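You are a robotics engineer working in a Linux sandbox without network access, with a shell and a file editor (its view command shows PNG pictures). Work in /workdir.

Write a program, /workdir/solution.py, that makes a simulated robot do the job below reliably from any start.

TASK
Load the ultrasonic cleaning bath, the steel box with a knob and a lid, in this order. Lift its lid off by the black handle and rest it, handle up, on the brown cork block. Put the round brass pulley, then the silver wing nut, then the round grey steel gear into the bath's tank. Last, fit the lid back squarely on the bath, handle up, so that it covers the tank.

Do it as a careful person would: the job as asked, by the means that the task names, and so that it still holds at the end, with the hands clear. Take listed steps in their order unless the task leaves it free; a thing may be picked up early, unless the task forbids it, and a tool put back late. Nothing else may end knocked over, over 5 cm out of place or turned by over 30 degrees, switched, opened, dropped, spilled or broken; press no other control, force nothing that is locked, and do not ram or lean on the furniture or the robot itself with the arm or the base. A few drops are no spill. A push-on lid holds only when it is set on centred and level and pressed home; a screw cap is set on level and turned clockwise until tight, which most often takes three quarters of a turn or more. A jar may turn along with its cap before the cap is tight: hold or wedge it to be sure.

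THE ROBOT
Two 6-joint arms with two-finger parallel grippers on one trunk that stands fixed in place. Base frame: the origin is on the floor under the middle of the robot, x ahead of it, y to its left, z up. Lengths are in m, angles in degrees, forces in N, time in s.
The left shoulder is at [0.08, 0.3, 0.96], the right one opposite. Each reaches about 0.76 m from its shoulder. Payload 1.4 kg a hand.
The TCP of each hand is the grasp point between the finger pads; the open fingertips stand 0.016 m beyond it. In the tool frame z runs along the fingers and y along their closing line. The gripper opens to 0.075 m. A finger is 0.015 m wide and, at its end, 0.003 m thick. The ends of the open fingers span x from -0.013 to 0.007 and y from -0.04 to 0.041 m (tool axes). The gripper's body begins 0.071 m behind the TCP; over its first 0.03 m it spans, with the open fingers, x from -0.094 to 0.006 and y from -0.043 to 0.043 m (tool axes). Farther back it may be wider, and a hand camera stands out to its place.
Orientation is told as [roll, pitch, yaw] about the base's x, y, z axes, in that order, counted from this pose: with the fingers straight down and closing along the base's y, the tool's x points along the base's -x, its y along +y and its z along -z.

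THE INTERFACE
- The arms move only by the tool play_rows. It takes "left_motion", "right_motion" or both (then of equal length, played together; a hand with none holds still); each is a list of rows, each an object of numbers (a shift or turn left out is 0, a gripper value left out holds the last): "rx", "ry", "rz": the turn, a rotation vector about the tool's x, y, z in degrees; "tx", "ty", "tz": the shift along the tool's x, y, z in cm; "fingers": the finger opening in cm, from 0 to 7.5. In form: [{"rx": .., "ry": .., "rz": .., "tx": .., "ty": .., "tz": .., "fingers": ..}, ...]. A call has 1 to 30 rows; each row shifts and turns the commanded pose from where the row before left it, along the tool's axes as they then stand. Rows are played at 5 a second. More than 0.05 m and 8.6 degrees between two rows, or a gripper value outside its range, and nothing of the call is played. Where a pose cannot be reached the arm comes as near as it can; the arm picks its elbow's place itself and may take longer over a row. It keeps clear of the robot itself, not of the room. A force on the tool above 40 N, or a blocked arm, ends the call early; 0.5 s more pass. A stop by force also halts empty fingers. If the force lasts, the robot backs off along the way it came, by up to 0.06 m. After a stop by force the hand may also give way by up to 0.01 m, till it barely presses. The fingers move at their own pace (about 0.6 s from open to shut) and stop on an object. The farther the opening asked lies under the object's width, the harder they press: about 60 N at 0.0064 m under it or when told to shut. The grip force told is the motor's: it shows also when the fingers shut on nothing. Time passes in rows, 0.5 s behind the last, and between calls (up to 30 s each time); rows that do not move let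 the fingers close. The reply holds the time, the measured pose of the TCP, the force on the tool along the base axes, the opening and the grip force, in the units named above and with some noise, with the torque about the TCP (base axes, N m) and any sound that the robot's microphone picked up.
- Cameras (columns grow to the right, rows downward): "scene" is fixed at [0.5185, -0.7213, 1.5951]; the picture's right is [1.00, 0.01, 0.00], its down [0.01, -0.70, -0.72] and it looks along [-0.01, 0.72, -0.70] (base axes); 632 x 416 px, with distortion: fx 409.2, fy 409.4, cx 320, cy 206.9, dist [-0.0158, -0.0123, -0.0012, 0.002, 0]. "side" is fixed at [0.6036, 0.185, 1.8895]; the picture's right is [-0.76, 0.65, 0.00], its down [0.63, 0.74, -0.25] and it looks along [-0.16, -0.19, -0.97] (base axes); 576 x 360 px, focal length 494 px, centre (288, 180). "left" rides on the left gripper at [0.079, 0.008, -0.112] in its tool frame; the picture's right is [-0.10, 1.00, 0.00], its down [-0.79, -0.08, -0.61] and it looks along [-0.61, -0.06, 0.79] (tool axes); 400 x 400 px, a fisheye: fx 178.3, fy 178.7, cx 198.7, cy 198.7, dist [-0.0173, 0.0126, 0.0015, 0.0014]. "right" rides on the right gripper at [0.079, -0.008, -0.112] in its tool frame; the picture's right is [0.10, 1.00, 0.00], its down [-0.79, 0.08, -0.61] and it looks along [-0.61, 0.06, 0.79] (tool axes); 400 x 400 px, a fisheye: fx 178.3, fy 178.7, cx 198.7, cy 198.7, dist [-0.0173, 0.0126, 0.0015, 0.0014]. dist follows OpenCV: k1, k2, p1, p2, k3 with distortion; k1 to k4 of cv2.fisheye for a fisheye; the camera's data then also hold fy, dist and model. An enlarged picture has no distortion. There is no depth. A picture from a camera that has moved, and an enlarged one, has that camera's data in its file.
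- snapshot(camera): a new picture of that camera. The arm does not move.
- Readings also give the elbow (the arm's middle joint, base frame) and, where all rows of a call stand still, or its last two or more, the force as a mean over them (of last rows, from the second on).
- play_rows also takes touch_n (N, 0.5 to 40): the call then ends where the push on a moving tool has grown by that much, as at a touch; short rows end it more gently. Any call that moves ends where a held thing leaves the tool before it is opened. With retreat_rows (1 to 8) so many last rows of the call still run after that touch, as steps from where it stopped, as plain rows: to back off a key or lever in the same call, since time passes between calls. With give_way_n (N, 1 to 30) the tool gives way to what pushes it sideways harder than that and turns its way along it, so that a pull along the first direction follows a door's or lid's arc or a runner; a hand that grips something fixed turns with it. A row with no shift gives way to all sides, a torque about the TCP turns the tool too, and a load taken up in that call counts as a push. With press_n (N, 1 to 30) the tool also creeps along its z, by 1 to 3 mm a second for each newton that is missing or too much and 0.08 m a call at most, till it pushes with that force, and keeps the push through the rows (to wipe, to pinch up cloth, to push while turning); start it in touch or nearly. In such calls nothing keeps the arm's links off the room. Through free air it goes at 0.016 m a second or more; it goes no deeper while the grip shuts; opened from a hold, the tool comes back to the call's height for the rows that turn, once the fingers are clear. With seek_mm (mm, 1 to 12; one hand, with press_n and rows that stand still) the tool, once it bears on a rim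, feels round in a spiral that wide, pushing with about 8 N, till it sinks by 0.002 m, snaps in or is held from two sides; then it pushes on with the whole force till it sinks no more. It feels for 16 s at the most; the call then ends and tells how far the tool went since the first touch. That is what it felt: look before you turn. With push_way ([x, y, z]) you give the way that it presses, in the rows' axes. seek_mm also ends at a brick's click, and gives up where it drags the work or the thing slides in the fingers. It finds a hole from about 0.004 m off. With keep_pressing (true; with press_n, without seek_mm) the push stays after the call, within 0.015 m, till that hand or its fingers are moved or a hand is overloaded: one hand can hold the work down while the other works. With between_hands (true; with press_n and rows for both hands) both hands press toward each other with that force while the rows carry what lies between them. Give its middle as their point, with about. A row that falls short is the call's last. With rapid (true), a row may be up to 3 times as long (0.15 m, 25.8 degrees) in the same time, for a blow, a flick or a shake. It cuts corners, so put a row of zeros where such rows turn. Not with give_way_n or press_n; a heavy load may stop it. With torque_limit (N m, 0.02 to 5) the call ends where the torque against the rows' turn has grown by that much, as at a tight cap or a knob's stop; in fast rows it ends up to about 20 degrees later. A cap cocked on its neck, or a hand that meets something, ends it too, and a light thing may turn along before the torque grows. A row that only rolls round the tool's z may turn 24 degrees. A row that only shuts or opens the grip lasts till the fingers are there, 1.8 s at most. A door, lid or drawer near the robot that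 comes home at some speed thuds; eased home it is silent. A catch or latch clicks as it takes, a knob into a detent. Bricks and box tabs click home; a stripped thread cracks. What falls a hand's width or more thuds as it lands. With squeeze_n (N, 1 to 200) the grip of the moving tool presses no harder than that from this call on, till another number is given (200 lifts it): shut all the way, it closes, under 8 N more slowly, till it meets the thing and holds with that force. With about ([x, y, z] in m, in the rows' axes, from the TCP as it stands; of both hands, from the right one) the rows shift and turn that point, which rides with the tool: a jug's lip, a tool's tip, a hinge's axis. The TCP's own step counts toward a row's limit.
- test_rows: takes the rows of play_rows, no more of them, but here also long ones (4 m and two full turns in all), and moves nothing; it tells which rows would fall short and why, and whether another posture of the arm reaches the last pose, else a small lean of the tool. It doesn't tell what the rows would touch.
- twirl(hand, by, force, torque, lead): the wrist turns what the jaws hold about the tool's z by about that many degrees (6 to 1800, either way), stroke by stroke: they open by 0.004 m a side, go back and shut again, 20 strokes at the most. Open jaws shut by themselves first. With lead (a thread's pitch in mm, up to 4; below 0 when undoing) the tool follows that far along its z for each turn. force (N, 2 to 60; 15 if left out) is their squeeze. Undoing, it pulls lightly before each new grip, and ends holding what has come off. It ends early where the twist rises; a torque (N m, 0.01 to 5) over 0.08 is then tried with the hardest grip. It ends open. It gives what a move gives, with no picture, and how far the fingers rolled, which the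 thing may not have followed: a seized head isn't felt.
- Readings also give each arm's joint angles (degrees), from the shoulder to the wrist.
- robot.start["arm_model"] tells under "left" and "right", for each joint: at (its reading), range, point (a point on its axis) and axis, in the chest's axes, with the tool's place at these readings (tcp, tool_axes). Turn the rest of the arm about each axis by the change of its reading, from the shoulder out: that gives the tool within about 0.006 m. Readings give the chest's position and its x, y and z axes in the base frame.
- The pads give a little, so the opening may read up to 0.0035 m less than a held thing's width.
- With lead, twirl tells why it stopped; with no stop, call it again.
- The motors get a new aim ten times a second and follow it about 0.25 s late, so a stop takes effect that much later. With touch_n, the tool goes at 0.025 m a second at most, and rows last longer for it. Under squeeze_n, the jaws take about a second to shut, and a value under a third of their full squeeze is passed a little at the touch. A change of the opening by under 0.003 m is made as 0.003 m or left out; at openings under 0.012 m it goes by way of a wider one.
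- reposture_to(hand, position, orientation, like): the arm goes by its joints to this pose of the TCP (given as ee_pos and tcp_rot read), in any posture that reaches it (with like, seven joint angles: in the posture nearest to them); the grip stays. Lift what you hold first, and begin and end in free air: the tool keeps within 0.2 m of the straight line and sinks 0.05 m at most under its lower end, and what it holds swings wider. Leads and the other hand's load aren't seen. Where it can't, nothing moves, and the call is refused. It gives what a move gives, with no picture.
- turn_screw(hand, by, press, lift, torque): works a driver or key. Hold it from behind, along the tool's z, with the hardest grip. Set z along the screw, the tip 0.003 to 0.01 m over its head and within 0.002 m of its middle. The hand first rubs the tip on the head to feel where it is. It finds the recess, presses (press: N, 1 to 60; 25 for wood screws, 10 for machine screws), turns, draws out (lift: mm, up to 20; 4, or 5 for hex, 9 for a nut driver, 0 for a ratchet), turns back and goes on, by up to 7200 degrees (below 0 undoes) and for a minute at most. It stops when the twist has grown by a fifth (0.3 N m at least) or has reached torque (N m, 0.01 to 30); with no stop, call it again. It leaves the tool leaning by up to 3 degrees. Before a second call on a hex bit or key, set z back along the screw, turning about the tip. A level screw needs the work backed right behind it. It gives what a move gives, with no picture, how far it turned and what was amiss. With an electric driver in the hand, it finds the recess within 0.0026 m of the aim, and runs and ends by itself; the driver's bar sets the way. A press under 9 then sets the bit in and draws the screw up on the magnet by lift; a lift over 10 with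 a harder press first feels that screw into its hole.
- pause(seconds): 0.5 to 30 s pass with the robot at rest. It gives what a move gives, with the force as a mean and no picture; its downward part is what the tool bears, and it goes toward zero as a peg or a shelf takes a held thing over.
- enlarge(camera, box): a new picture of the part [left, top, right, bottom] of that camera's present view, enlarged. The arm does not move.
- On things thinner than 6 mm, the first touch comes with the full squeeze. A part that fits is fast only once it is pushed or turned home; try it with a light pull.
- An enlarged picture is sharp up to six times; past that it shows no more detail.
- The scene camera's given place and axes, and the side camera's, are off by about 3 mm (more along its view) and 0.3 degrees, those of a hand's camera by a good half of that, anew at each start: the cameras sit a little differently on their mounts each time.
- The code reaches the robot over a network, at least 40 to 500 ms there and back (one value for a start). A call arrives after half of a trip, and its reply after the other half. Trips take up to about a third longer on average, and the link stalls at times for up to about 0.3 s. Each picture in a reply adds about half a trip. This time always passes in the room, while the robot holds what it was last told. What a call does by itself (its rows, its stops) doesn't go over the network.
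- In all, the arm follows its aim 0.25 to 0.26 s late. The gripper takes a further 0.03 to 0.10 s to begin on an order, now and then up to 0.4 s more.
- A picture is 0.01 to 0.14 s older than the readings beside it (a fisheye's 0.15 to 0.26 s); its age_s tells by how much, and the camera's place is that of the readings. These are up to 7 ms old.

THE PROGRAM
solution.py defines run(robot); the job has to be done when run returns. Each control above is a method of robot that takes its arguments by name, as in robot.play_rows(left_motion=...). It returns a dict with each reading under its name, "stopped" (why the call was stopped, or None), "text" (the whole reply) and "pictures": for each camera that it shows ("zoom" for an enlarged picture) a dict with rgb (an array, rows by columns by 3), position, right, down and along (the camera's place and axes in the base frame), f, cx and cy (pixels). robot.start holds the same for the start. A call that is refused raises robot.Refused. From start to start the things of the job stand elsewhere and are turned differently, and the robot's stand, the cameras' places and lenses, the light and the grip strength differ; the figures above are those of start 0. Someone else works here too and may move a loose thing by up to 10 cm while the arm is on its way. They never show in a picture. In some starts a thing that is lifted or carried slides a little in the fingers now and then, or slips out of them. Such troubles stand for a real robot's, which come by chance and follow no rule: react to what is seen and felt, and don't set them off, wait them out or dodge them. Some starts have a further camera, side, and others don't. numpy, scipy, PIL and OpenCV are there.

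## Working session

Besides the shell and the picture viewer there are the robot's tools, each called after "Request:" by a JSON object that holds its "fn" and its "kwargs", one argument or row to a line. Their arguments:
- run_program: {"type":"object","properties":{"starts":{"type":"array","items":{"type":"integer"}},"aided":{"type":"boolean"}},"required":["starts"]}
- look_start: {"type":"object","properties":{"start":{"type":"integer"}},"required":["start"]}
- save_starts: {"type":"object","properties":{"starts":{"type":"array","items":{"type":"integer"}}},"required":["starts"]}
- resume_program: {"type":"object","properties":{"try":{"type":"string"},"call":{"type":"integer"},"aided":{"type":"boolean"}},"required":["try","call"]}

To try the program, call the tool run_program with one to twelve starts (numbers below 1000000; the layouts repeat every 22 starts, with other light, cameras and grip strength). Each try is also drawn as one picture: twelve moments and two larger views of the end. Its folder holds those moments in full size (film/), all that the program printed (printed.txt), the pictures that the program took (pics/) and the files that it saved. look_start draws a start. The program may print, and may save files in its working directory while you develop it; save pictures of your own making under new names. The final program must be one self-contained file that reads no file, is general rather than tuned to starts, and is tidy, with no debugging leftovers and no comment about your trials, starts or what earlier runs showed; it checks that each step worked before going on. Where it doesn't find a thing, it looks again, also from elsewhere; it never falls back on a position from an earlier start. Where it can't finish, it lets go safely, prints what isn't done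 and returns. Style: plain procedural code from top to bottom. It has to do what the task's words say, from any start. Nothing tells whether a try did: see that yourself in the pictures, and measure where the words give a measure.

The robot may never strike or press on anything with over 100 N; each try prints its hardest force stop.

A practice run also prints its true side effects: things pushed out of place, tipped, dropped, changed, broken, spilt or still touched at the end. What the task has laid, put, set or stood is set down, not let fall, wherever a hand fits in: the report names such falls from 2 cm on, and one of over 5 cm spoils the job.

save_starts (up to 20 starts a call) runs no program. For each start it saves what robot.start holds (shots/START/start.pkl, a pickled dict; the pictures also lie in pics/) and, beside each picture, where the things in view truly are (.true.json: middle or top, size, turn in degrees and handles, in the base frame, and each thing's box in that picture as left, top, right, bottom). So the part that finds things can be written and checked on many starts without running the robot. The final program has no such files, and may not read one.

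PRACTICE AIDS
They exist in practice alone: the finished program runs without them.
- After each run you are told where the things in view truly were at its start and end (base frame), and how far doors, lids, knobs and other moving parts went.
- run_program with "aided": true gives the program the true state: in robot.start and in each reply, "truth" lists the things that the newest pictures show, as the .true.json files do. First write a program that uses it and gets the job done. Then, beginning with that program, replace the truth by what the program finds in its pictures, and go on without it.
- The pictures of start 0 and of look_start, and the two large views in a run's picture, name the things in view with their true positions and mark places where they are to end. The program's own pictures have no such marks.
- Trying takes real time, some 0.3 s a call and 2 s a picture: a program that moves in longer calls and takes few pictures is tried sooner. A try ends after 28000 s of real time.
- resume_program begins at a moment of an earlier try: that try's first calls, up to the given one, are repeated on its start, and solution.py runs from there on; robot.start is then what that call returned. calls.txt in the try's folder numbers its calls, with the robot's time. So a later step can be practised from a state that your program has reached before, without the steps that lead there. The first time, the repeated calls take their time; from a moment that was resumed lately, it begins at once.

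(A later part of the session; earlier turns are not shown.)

```bash
cd /workdir && wc -l src/*.py && cat src/a_kin.py src/b_cam.py src/c_fit.py
```

```text
  113 src/a_kin.py
   82 src/b_cam.py
   67 src/c_fit.py
  107 src/d_room.py
  119 src/e_move.py
   91 src/f_look.py
  147 src/g_plan.py
  190 src/h_find.py
  287 src/i_job.py
 1203 total
"""Load the ultrasonic bath: lid onto the cork block, three parts into the tank, lid back on."""
import itertools

import cv2
import numpy as np
from scipy.spatial.transform import Rotation

X, Y, Z = np.eye(3)
RNG = np.random.default_rng(0)

# The arms: link lengths, joint ranges, and how far friction holds each joint behind its aim.
DOWN = np.diag([-1.0, 1.0, -1.0])
UPPER, FORE, WRIST, FORE_BEND = 0.264, 0.2523, 0.074, np.radians(13.75)
KNUCKLE = np.array([-0.044, 0.0, -0.1663])
LOWEST = np.radians([-100, -70, 36, -82, 8, -112])
HIGHEST = np.radians([100, 110, 168, 82, 172, 112])
FRICTION = np.radians([0.12, 0.45, 0.2, 0.15, 0.17, 0.18])
PARKED = np.radians([-55, -20, 110, 60, 90, 0])
LOOKOUT = np.radians([-10, -20, 90, 50, 90, -60])

# What an arm's readings miss: joint offsets, droop under the hand's weight, and the camera's mount.
ERROR_MEAN = np.r_[np.radians([0, 0, 0, 2.5, 0, 0]), np.radians([0, 2, 1.2, 1.5, 5.5, 0]), np.zeros(6)]
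ERROR_SPREAD = np.r_[np.radians([0.1, 1, 1, 3, 1.5, 2]), np.radians([0.01, 1, 1, 2, 3, 0.01]), [0.004] * 3, [0.002] * 3]

# The bench and the things on it.
BENCH, BLOCK_TOP, BATH_TOP, TANK_FLOOR, LID_THICKNESS, HANDLE_HEIGHT = 0.78, 0.81, 0.96, 0.84, 0.003, 0.023
PARTS = {'brass pulley': np.array([0.033, 0.033, 0.021]),
         'wing nut': np.array([0.038, 0.012, 0.019]),
         'steel gear': np.array([0.038, 0.038, 0.018])}

LID_OPENING = 0.026

# What is known so far: the robot, its last readings, and the poses (x, y, z, yaw, roll, pitch) of things.
world = {}


# ---------------------------------------------------------------- geometry

def turn(axis, angle):
    cross, angle = np.cross(np.eye(3), axis), np.asarray(angle)[..., None, None]
    return np.eye(3) + np.sin(angle) * cross + (1 - np.cos(angle)) * (cross @ cross)


def flip(R):
    return np.swapaxes(R, -1, -2)


def place(points, p, R):
    """Points of a body, for one or many poses (p, R) of it."""
    return p[..., None, :] + points @ flip(R)


def forward(arm, q):
    """Tool position and axes at joint angles q, and the points along the arm."""
    side = arm['side']
    pan = turn(Z, -side * q[..., 0])
    shoulder = arm['base'] + pan @ (0.02 * X)
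    elbow = shoulder + pan @ turn(Y, q[..., 1]) @ (UPPER * Z)
    wrist = elbow + pan @ turn(Y, q[..., 1] + q[..., 2] - FORE_BEND) @ (FORE * Z)
    hang = pan @ turn(Y, q[..., 1:4].sum(-1) - np.pi)
    knuckle = wrist - hang @ (WRIST * Z)
    R = hang @ turn(X, side * (q[..., 4] - np.pi / 2)) @ turn(Z, side * q[..., 5]) @ DOWN
    return knuckle - R @ KNUCKLE, R, np.stack([shoulder, elbow, wrist, knuckle + hang @ (0.06 * X)], -2)


def inverse(arm, p, R):
    """Joint angles for a tool pose. Out of reach, the elbow's angle falls under its range."""
    side = arm['side']
    knuckle = p + R @ KNUCKLE - arm['base']
    pan = np.arctan2(knuckle[..., 1], knuckle[..., 0])
    M = turn(Z, -pan) @ R @ DOWN
    pitch, roll = np.arctan2(M[..., 0, 2], M[..., 2, 2]), np.arctan2(M[..., 1, 0], M[..., 1, 1])
    yaw = -np.arcsin(np.clip(M[..., 1, 2], -1, 1))
    out = np.hypot(knuckle[..., 0], knuckle[..., 1]) - 0.02 + WRIST * np.sin(pitch)
    up = knuckle[..., 2] + WRIST * np.cos(pitch)
    cos = (out ** 2 + up ** 2 - UPPER ** 2 - FORE ** 2) / (2 * UPPER * FORE)
    bend = np.arccos(np.clip(cos, -1, 1)) - np.maximum(cos - 1, 0)
    lift = np.arctan2(out, up) - np.arctan2(FORE * np.sin(bend), UPPER + FORE * np.cos(bend))
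    elbow = bend + FORE_BEND
    return np.stack([-side * pan, lift, elbow, pitch + np.pi - lift - elbow, side * yaw + np.pi / 2, side * roll], -1)


def joint_error(arm, q, error):
    """True joint angles less their readings."""
    p, R, _ = forward(arm, q[..., None, :] + 0.001 * np.eye(7, 6))
    height = (p + R @ [-0.044, 0, -0.085])[..., 2]
    return error[:6] + error[6:12] * (height[..., 6:] - height[..., :6]) / 0.001


def chain(corners, gap):
    """Points along a line through the corners, at most gap apart."""
    corners = np.array(corners, float)
    runs = [np.linspace(a, b, int(np.linalg.norm(b - a) / gap) + 1, endpoint=False) for a, b in zip(corners, corners[1:])]
    return np.vstack(runs + [corners[-1]])


def rectangle(half_x, half_y, z, gap):
    return chain([(half_x * i, half_y * j, z) for i, j in ((1, 1), (-1, 1), (-1, -1), (1, -1), (1, 1))], gap)


def optimise(score, low, high, first=4000, batch=500, rounds=10):
    """The best point found in a box, and its score. score(points, progress) rates many points at once."""
    low, high = np.array(low, float), np.array(high, float)
    points = RNG.uniform(low, high, (first, len(low)))
    step = (high - low) * min(0.15, 0.7 * first ** (-1 / len(low)))
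    for k in range(rounds):
        scores = np.concatenate([score(part, k / (rounds - 1)) for part in np.array_split(points, len(points) // 1000 + 1)])
        best = points[np.argsort(-scores)[:30]]
        a, b, c = best[RNG.integers(0, 30, (3, batch))]
        points = np.clip(a + (b - c) * RNG.uniform(0, 0.7, (batch, 1)) ** 2 + RNG.normal(size=a.shape) * step, low, high)
        points[:30] = best
        step = step * 0.05 ** (1 / rounds)
    return best[0], scores.max()


# ---------------------------------------------------------------- cameras

def project(picture, points):
    """Pixel columns and rows at which points of the room show."""
    x, y, z = np.moveaxis((points - picture['position']) @ picture['axes'], -1, 0)
    if picture.get('model') == 'fisheye':
        radius = np.hypot(x, y) + 1e-9
        angle = np.minimum(np.arctan2(radius, z), 1.5)
        gain = angle * np.polyval([*picture['dist'][::-1], 1], angle ** 2) / radius
        x, y = x * gain, y * gain
    else:
        x, y = np.clip([x, y] / np.maximum(z, 1e-3), -3, 3)
        if 'dist' in picture:
            k1, k2, p1, p2, k3 = picture['dist']
            r2 = x * x + y * y
            gain = np.polyval([k3, k2, k1, 1], np.minimum(r2, 1.2))
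            x, y = x * gain + 2 * p1 * x * y + p2 * (r2 + 2 * x * x), y * gain + p1 * (r2 + 2 * y * y) + 2 * p2 * x * y
    return np.stack([picture['f'] * x + picture['cx'], picture.get('fy', picture['f']) * y + picture['cy']], -1)


def sample(image, pixels):
    """The image's values at these pixels; NaN outside it."""
    flat = pixels.reshape(-1, pixels.shape[-2], 2).astype(np.float32)
    values = cv2.remap(image, flat, None, cv2.INTER_LINEAR, borderValue=(np.nan,) * 3)
    return values.reshape(pixels.shape[:-1] + image.shape[2:])


def cover(picture, points):
    """Mask of the pixels within the hull of these points."""
    mask = np.zeros(picture['rgb'].shape[:2], np.uint8)
    hull = cv2.convexHull(np.clip(project(picture, points), -3000, 3000).astype(np.int32))
    return cv2.fillConvexPoly(mask, hull, 1) > 0


def camera_pose(arm, q, mount, error):
    """Where a hand camera truly is at the joint readings q."""
    p, R, _ = forward(arm, q + joint_error(arm, q, error))
    return p + R @ (mount[0] + error[15:]), R @ Rotation.from_rotvec(error[12:15]).as_matrix() @ mount[1]


def features(picture):
    """Viewing rays (in the camera's axes) and descriptors of a fisheye picture's key points."""
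    grey = (255 * (picture['rgb'].mean(2) / 255) ** 0.7).astype(np.uint8)
    sift = cv2.SIFT_create(contrastThreshold=0.015, enable_precise_upscale=True)
    keys, descriptors = sift.detectAndCompute(grey, cv2.erode(np.uint8(~picture['hidden']), np.ones((9, 9))))
    flat = (np.array([key.pt for key in keys]) - [picture['cx'], picture['cy']]) / [picture['f'], picture['fy']]
    radius = angle = np.linalg.norm(flat, axis=1) + 1e-9
    for _ in range(8):
        angle = radius / np.polyval([*picture['dist'][::-1], 1], angle ** 2)
    rays = np.c_[flat * (np.sin(angle) / radius)[:, None], np.cos(angle)]
    return rays, np.sqrt(descriptors / descriptors.sum(1, keepdims=True))


def fit_arm_error(arm, pictures):
    """The errors of an arm's readings that make its pictures agree, and how many matches bear them out."""
    found = [features(picture) for picture in pictures]
    matches = []
    for i, j in itertools.combinations(range(len(pictures)), 2):
        gaps = np.sqrt(np.maximum(2 - 2 * found[i][1] @ found[j][1].T, 1e-9))
        nearest, (first, second) = gaps.argmin(1), np.sort(gaps, 1)[:, :2].T
        good = (gaps.argmin(0)[nearest] == np.arange(len(nearest))) & (first < 0.8 * second)
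        matches += [(i, j, *found[i][0][k], *found[j][0][nearest[k]]) for k in np.flatnonzero(good)]
    matches = np.array(matches)
    i, j = matches[:, :2].astype(int).T
    q = np.array([picture['joints'] for picture in pictures])

    def misses(error):
        position, axes = camera_pose(arm, q, arm['mount'], error)
        a, b = np.einsum('nij,nj->ni', axes[i], matches[:, 2:5]), np.einsum('nij,nj->ni', axes[j], matches[:, 5:])
        line = position[j] - position[i]
        return (np.cross(a, b) * line).sum(1) / np.linalg.norm([np.cross(line, a), np.cross(line, b)], axis=(0, 2))

    error = ERROR_MEAN.copy()
    for scale in np.r_[np.geomspace(0.08, 0.004, 20), [0.004] * 8]:
        miss = misses(error)
        slope = np.array([misses(error + 1e-5 * step) - miss for step in np.eye(len(error))]) / 1e-5
        weight = 1 / (1 + (miss / scale) ** 2) ** 2 / (2 * scale) ** 2
        error -= np.linalg.solve((slope * weight) @ slope.T + np.diag(ERROR_SPREAD ** -2),
                                 (slope * weight) @ miss + (error - ERROR_MEAN) / ERROR_SPREAD ** 2)
    return error, (np.abs(miss) < 0.005).sum()


# ---------------------------------------------------------------- fitting outlines to pictures

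def stroke(points, sign=1, radius=0.0, rise=0.0):
    """Pieces of an outline that runs anticlockwise, brighter (sign > 0) or darker within.

    radius makes it the axis of a round bar, rise the middle of a wall that goes so far up and down.
    """
    steps = np.diff(points, axis=0)
    return np.c_[points[:-1] + steps / 2, steps, np.tile([sign, radius, rise], (len(steps), 1))]


def circle(radius, z, count=24):
    angle = np.linspace(0, 2 * np.pi, count + 1)
    return np.c_[radius * np.cos(angle), radius * np.sin(angle), np.full(count + 1, z)]


BAR = chain([(-0.036, 0, 0.003), (-0.036, 0, 0.015), (-0.028, 0, 0.023), (0.028, 0, 0.023), (0.036, 0, 0.015), (0.036, 0, 0.003)], 0.006)
HANDLE = np.vstack([stroke(BAR, -1, 0.0045), stroke(BAR[::-1], -1, 0.0045)])
PLATE = stroke(rectangle(0.131, 0.084, 0, 0.022))
LID = np.vstack([HANDLE, PLATE])
RIM = np.vstack([stroke(rectangle(0.135, 0.088, 0, 0.022)), stroke(rectangle(0.107, 0.06, 0, 0.022), -1)])
BLOCK = stroke(rectangle(0.055, 0.031, -0.015, 0.008), rise=0.015)
BRIGHT, WARM, NOT_GREEN = np.array([[1.0, 0, 0], [2.5, -1.5, -1], [2, -1, 0]])


def poses(x):
    """Positions and axes from rows of (x, y, z, yaw, roll, pitch)."""
    return x[..., :3], turn(Z, x[..., 3]) @ turn(Y, x[..., 5]) @ turn(X, x[..., 4])


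def shade(picture, tint, blur):
    """One blurred mix of the picture's log colours; NaN where the view is blocked."""
    image = cv2.GaussianBlur((np.log(picture['rgb'] + 15.0) @ tint).astype(np.float32), (0, 0), blur)
    return np.where(picture['hidden'], np.float32('nan'), image)


def contrast(picture, image, outline, p, R, width):
    """For each pose and each piece of the outline, how clearly the image shows it (-1 to 1; NaN if hidden)."""
    sign, radius, rise = outline[:, 6:].T
    middle = place(outline[:, :3], p, R)
    out = np.cross(outline[:, 3:6] @ flip(R), picture['position'] - middle)
    out /= np.linalg.norm(out, axis=-1, keepdims=True)
    up = R[..., None, :, 2]
    middle = middle + up * (np.sign((out * up).sum(-1)) * rise)[..., None]
    inner = np.where(radius > 0, np.maximum(radius - width, 0), -width)
    inside, outside = (sample(image, project(picture, middle + out * offset[:, None])) for offset in (inner, radius + width))
    step = sign * (inside - outside)
    return step / (np.abs(step) + 0.5)


def fit_outline(pictures, outline, guess, reach, tint=BRIGHT, coarse=0.012, first=3000):
    """The pose within guess +- reach at which the pictures show the outline best, and its mean contrast."""
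    guess, images = np.array(guess, float), {}
    pixel = [np.linalg.norm(picture['position'] - guess[:3]) / picture['f'] for picture in pictures]

    def contrasts(x, progress):
        width = coarse * (0.001 / coarse) ** progress
        if progress not in images:
            images.clear()
            images[progress] = [shade(picture, tint, max(0.6, 0.5 * width / size)) for picture, size in zip(pictures, pixel)]
        return np.concatenate([contrast(picture, image, outline, *poses(x), max(width, size))
                               for picture, image, size in zip(pictures, images[progress], pixel)], -1)

    best, score = optimise(lambda x, progress: np.nan_to_num(contrasts(x, progress)).mean(-1), guess - reach, guess + reach, first, 400, 12)
    return best, score
```

```bash
cd /workdir && cat src/d_room.py src/e_move.py src/f_look.py
```

```text
# ---------------------------------------------------------------- keeping clear

def finger(opening, side):
    """Points along the edges of one finger, in the tool's axes."""
    outer = [(0.008, 0.027, -0.05), (0.004, 0.003, 0.016), (-0.012, 0.003, 0.016), (-0.05, 0.017, -0.028), (-0.09, 0.027, -0.046)]
    inner = [(-0.012, 0, 0.016), (-0.05, 0, -0.028), (-0.094, 0, -0.046)]
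    return (np.vstack([chain(outer, 0.012), chain(inner, 0.014)]) + Y * opening / 2) * [1, side, 1]


def hand_balls(opening):
    """The hand as rows of (x, y, z, radius) in the tool's axes: fingers, rail, motor and camera."""
    edges = np.vstack([finger(opening, 1), finger(opening, -1)]
                      + [rectangle(0.052, half, z, 0.014) - 0.044 * X for half, z in ((max(0.047, opening / 2 + 0.025), -0.057), (0.045, -0.08))])
    return np.vstack([np.c_[edges, np.zeros(len(edges))], chain([(-0.044, 0, -0.1, 0.031), (-0.044, 0, -0.17, 0.032)], 0.02),
                      chain([(-0.01, 0, -0.117, 0.008), (0.08, 0, -0.117, 0.012)], 0.02), (0.086, 0, -0.118, 0.025), (-0.082, 0, -0.088, 0.018)])


def gaps(points, boxes):
    """Distance from each point to the nearest box (middle, yaw, half size); negative within one."""
    points, nearest = points.astype(np.float32), np.inf
    x, y, z = (np.ascontiguousarray(points[..., k]) for k in range(3))
    for middle, yaw, half in boxes:
        (mx, my, mz), (hx, hy, hz), cos, sin = map(float, middle), map(float, half), float(np.cos(yaw)), float(np.sin(yaw))
        a, b, c = np.abs((x - mx) * cos + (y - my) * sin) - hx, np.abs((y - my) * cos - (x - mx) * sin) - hy, np.abs(z - mz) - hz
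        outside = np.sqrt(np.maximum(a, 0) ** 2 + np.maximum(b, 0) ** 2 + np.maximum(c, 0) ** 2)
        nearest = np.minimum(nearest, outside + np.minimum(np.maximum(np.maximum(a, b), c), 0))
    return nearest


def arm_balls(arm, q, balls):
    """Middles and radii of the balls that make up an arm and its hand."""
    p, R, links = forward(arm, q)
    share = np.linspace(0, 1, 6)[:, None]
    along = [links[..., k:k + 1, :] * (1 - share) + links[..., k + 1:k + 2, :] * share for k in (0, 1)]
    return np.concatenate([place(balls[:, :3], p, R), along[0][..., 3:5, :], along[1], links[..., 3:, :]], -2), np.r_[balls[:, 3], [0.055] * 8, 0.047]


def clearance(arm, q, balls, boxes):
    """The least gap between the arm and the boxes; negative also where a joint is out of range."""
    slack = np.minimum(q - LOWEST, HIGHEST - q).min(-1)
    result, free = np.array(0.2 * slack - 0.1), slack > -0.02
    if free.any():
        points, radii = arm_balls(arm, q[free], balls)
        result[free] = np.clip((gaps(points, boxes) - radii).min(-1), -0.1, 0.012 + 0.5 * slack[free])
    return result


def box_on(pose, half, bottom, top, shift=(0, 0, 0)):
    middle = pose[:3] + turn(Z, pose[3]) @ shift
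    return np.r_[middle[:2], (bottom + top) / 2], pose[3], np.r_[half, (top - bottom) / 2]


def obstacles(floor, without=()):
    """The robot's trunk, the bench up to the height floor, its crowded back and ends, and the things found so far."""
    bath = world['bath']
    behind = np.r_[bath[:3], 0]
    boxes = [((0, 0, 0.5), 0, (0.125, 0.45, 0.42)), ((0, 0, 1.3), 0, (0.07, 0.1, 0.4)), ((1.2, 0, floor - 0.5), 0, (1, 2, 0.5)),
             box_on(behind, (0.3, 0.22), BENCH, 1.4, (0.49, 0, 0)), box_on(behind, (0.3, 2), BENCH, 1.1, (0.6, 0, 0)),
             box_on(behind, (0.3, 0.3), BENCH, 1.0, (0.2, 0.98, 0)), box_on(behind, (0.3, 0.3), BENCH, 0.93, (0.35, -0.88, 0)),
             box_on(bath, (0.135, 0.094), BENCH, BENCH + 0.04), box_on(bath, (0.055, 0.108), BENCH, BENCH + 0.05)]
    if 'bath' not in without:
        boxes.append(box_on(bath, (0.135, 0.088), BENCH, BATH_TOP))
    if 'lid' in world and 'lid' not in without:
        lid = world['lid']
        boxes.append(box_on(lid, (0.131, 0.084), lid[2] - 0.01, lid[2]))
        if 'handle' not in without:
            boxes.append(box_on(lid, (0.04, 0.005), lid[2], lid[2] + 0.028))
    return boxes + [box_on(world[name], size[:2] / 2, BENCH, BENCH + size[2]) for name, size in PARTS.items()
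                    if name in world and name not in without]


def between(waypoints, count):
    """count joint settings on each straight run from one waypoint to the next; the waypoints are the last axis but one."""
    share = np.linspace(0, 1, count + 1)[1:, None]
    runs = waypoints[..., :-1, None, :] * (1 - share) + waypoints[..., 1:, None, :] * share
    return runs.reshape(waypoints.shape[:-2] + (-1, 6))


def route(arm, start, goal, balls, boxes, margin):
    """Waypoints from start to goal that keep the margin, or the ends' own gaps near them. None if there are none."""
    ends = clearance(arm, np.array([start, goal]), balls, boxes) - 0.002

    def needed(q):
        away = [np.abs(q - end).max(-1) for end in (start, goal)]
        return np.minimum(margin, np.minimum(ends[0] + 0.03 * away[0], ends[1] + 0.03 * away[1]))

    def clear(*waypoints):
        q = np.vstack([np.linspace(a, b, int(np.abs(b - a).max() / 0.03) + 2) for a, b in zip(waypoints, waypoints[1:])])
        return all((clearance(arm, some, balls, boxes) >= needed(some)).all() for some in (q[::6], q))

    if clear(start, goal):
        return [goal]
    share = RNG.uniform(0, 1, (700, 1))
    vias = start * (1 - share) + goal * share + RNG.normal(size=(700, 6)) * RNG.uniform(0.05, 0.6, (700, 1))
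    vias = vias[clearance(arm, vias, balls, boxes) >= needed(vias)]
    vias = vias[np.argsort(np.linalg.norm(vias - start, axis=1) + np.linalg.norm(vias - goal, axis=1))]
    firsts, lasts = [], []
    for via in vias:
        if clear(start, via):
            firsts.append(via)
        if clear(via, goal):
            lasts.append(via)
        if firsts and lasts and firsts[-1] is lasts[-1]:
            return [via, goal]
    return next(([a, b, goal] for a, b in itertools.product(firsts[:25], lasts[:25]) if clear(a, b)), None)


# ---------------------------------------------------------------- moving

def read_pose(arm):
    reading, name = world['reading'], arm['name']
    return np.array(reading[name + '_ee_pos']), Rotation.from_euler('xyz', reading[name + '_tcp_rot'], degrees=True).as_matrix() @ DOWN


def read_joints(arm):
    p, R = read_pose(arm)
    return inverse(arm, p + arm['base'] - [0.06, 0.3 * arm['side'], 0.96], R)


def true_joints(arm):
    q = read_joints(arm)
    return q + joint_error(arm, q, arm['error'])


def hand_pose(arm):
    return forward(arm, true_joints(arm))[:2]


def opening(arm):
    return world['reading'][arm['name'] + '_gripper_width']


def play(arm, rows):
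    """Play rows. If they are refused or stopped, the arm's aim is taken up from where it stands and False returned."""
    for k in range(0, len(rows), 30):
        try:
            world['reading'] = world['robot'].play_rows(**{arm['name'] + '_motion': rows[k:k + 30]})
            stopped = world['reading']['stopped']
        except world['robot'].Refused as refusal:
            stopped = str(refusal)
        if stopped:
            print('STOP', stopped, np.degrees(read_joints(arm)), opening(arm))  # DEV
            arm['aim'], arm['heading'] = read_joints(arm), np.zeros(6)
            return False
    return True


def aim_along(arm, aims, pace):
    """Lead the arm's aim through these joint settings, by about pace metres a row."""
    q = between(np.array([arm['aim'], *aims]), 40)
    p, R, _ = forward(arm, np.vstack([arm['aim'], q]))
    turns = Rotation.from_matrix(flip(R[:-1]) @ R[1:]).magnitude()
    effort = np.r_[0, np.cumsum(np.maximum(np.linalg.norm(np.diff(p, axis=0), axis=1), 0.33 * turns) + 1e-9)]
    time = np.linspace(0, 1, int(1.6 * effort[-1] / pace) + 4)
    marks = effort[-1] * (time - 0.6 * np.sin(2 * np.pi * time) / (2 * np.pi))
    p, R, _ = forward(arm, np.array([np.interp(marks, effort, angles) for angles in np.vstack([arm['aim'], q]).T]).T)
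    shifts = np.einsum('nji,nj->ni', R[:-1], np.diff(p, axis=0)) * 100
    turns = Rotation.from_matrix(flip(R[:-1]) @ R[1:]).as_rotvec(degrees=True)
    arm['aim'] = aims[-1]
    return play(arm, [dict(zip(('tx', 'ty', 'tz', 'rx', 'ry', 'rz'), row)) for row in np.c_[shifts, turns].tolist()] + [{'tx': 0.0}])


def follow(arm, waypoints, pace=0.046):
    """Move through true joint settings, aiming ahead of each joint by what its friction and the load take."""
    here = read_joints(arm)
    lead, aims = np.clip(arm['aim'] - here, -0.07, 0.07), []
    for waypoint in waypoints:
        goal = waypoint - joint_error(arm, waypoint - arm['error'][:6], arm['error'])
        heading = np.where(np.abs(goal - here) > 0.002, np.sign(goal - here), arm['heading'])
        lead = lead + FRICTION * (heading - arm['heading'])
        aims += [here + 0.1 * (goal - here) + lead, goal + lead]
        here, arm['heading'] = goal, heading
    return aim_along(arm, aims, pace)


def miss(arm, goal):
    """How far the hand is from a goal: at the fingertips or, where that is more, at the gripper's body."""
    p, R, _ = forward(arm, np.array([true_joints(arm), goal]))
    points = place(np.array([[0, 0, 0.01], [-0.044, 0.03, -0.06], [-0.044, -0.03, -0.06]]), p, R)
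    return np.linalg.norm(points[0] - points[1], axis=1).max()


def settle(arm, goal, tolerance=0.002, pace=0.012, tries=7):
    """Go to a goal nearby and correct until the readings show the hand there."""
    for _ in range(tries):
        if miss(arm, goal) < tolerance or not follow(arm, [goal], pace):
            break
    return miss(arm, goal) < tolerance + 0.003


def relax(arm):
    """Aim at where the arm stands, so that it neither pushes nor lifts."""
    arm['heading'] = np.zeros(6)
    aim_along(arm, [read_joints(arm)], 0.006)


def touch_down(arm, depth):
    """Lower the hand until something bears it, by depth at the most, and leave it resting there."""
    p, R, _ = forward(arm, read_joints(arm))
    borne = False
    for drop in np.arange(0.015, depth + 0.015, 0.005):
        aim_along(arm, [inverse(arm, p - drop * Z, R)], 0.006)
        borne = forward(arm, read_joints(arm))[0][2] - (p[2] - drop) > 0.0135
        if borne:
            break
    print('  touch', borne, round(drop, 3), (forward(arm, read_joints(arm))[0] - p) * 1000, world['reading'][arm['name'] + '_contact_force'])  # DEV
    relax(arm)
    return borne


def set_fingers(arm, width):
    play(arm, [{'fingers': 100 * width}])
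    return opening(arm)


def travel(arm, goal, margin=0.03, load=np.zeros((0, 4)), pace=0.046):
    """Go to a goal by a clear way."""
    margin += 0 if arm['calibrated'] else 0.025
    path = route(arm, true_joints(arm), goal, np.vstack([hand_balls(opening(arm)), load]), obstacles(BENCH + 0.025), margin)
    return path is not None and follow(arm, path, pace)


def park(arm):
    return np.abs(true_joints(arm) - PARKED).max() < 0.2 or travel(arm, PARKED)


# ---------------------------------------------------------------- looking

def prepare(picture, arm=None):
    """A picture with its camera's true pose, and the pixels masked that its own hand or the lens's rim hides."""
    picture = dict(picture, position=np.array(picture['position']), hidden=np.zeros(picture['rgb'].shape[:2], bool),
                   axes=np.array([picture['right'], picture['down'], picture['along']]).T)
    if arm is not None:
        p, R = read_pose(arm)
        body = np.vstack([rectangle(0.052, 0.055, -0.05, 0.02) - 0.044 * X, circle(0.04, -0.14) - 0.044 * X])
        for points in (finger(opening(arm), 1), finger(opening(arm), -1), body):
            picture['hidden'] |= cover(picture, place(np.vstack([points + 0.002 * step for step in (X, -X, Y, -Y, Z)]), p, R))
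        if picture.get('model') == 'fisheye':
            rows, columns = np.indices(picture['hidden'].shape)
            picture['hidden'] |= np.hypot(columns - picture['cx'], rows - picture['cy']) > 0.475 * len(rows)
        picture['joints'] = read_joints(arm)
        arm['mount'] = R.T @ (picture['position'] - p), R.T @ picture['axes']
        picture['position'], picture['axes'] = camera_pose(arm, picture['joints'], arm['mount'], arm['error'])
    return picture


def snapshot(camera):
    return prepare(world['robot'].snapshot(camera=camera)['pictures'][camera], world['arms'].get(camera))


def enlarge(camera, points):
    """An enlarged picture of the space round these points, or None if the camera doesn't face it."""
    arm, frame = world['arms'].get(camera), prepare(world['robot'].start['pictures'][camera])
    if arm is not None:
        frame['position'], frame['axes'] = camera_pose(arm, read_joints(arm), arm['mount'], arm['error'])
    pixels, size = project(frame, points), frame['rgb'].shape[1::-1]
    low, high = np.clip(pixels.min(0), 0, size).astype(int), np.clip(pixels.max(0) + 1, 0, size).astype(int)
    if (high - low).min() < 10:
        return None
    return prepare(world['robot'].enlarge(camera=camera, box=np.r_[low, high].tolist())['pictures']['zoom'], arm)


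def around(pose, reach, rise=0.02):
    """Points that enclose the space within reach of a pose."""
    return np.vstack([circle(reach, z) for z in (-rise, rise)]) + pose[:3]


def fixed_pictures(points):
    pictures = [enlarge(camera, points) for camera in world['robot'].start['pictures'] if camera not in world['arms']]
    return [picture for picture in pictures if picture is not None]


def sight(arm, q, target):
    """For a hand camera at joints q: how far within its free view a target lies (radians), its distance, and how steeply it is seen."""
    p, R, _ = forward(arm, q)
    ray = target - p - R @ arm['mount'][0]
    distance = np.linalg.norm(ray, axis=-1)
    own = np.einsum('nji,nj->ni', R, ray) / distance[:, None]
    within = np.minimum(1.05 - np.arccos(np.clip(own @ arm['mount'][1][:, 2], -1, 1)), np.arctan2(own[:, 0], own[:, 2]) + 0.5)
    return within, distance, -ray[:, 2] / distance


def survey_postures(arm, target, count):
    """Postures as unlike each other as can be, from all of which the hand camera looks down at the target."""
    q = np.radians(RNG.uniform([-40, -40, 30, -60, 35, -100], [75, 70, 140, 80, 145, 100], (60000, 6)))
    within, distance, steepness = sight(arm, q, target)
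    q, rating = q[within > 0.25], (np.minimum(steepness, 0.6) - 2 * np.maximum(distance - 0.33, 0))[within > 0.25]
    q = q[np.argsort(-rating)[:4000]]
    q = q[clearance(arm, q, hand_balls(0.075), obstacles(BENCH + 0.05)) > 0.065][:250]
    chosen = list(q[:1])
    while 0 < len(chosen) < count:
        chosen.append(q[np.linalg.norm((q[:, None] - chosen) * [2, 1, 1, 1, 1, 0.5], axis=-1).min(1).argmax()])
    return sorted(chosen, key=lambda q: q[5])


def calibrate(arm, outline, pose):
    """Learn the errors of an arm's readings from its own camera, then tie the arm to a thing whose pose is known."""
    pictures = []
    for _ in range(3):
        for q in survey_postures(arm, pose[:3], 8):
            if travel(arm, q):
                pictures.append(snapshot(arm['name']))
        if len(pictures) < 5:
            continue
        arm['error'], matches = fit_arm_error(arm, pictures)
        for picture in pictures:
            picture['position'], picture['axes'] = camera_pose(arm, picture['joints'], arm['mount'], arm['error'])
        seen, score = fit_outline(pictures, outline, pose, [0.045, 0.045, 0.03, 0.06, 0, 0])
        arm['error'][0] -= arm['side'] * (pose[3] - seen[3])
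        arm['base'] = pose[:3] - turn(Z, pose[3] - seen[3]) @ (seen[:3] - arm['base'])
        arm['calibrated'] = matches > 150 and score > 0.15
        print('calib', arm['name'], matches, round(score, 2), (pose - seen)[:4] * [1000, 1000, 1000, 57.3], np.degrees(arm['error'][:6]))  # DEV
        if arm['calibrated']:
            break
    return arm['calibrated']
```

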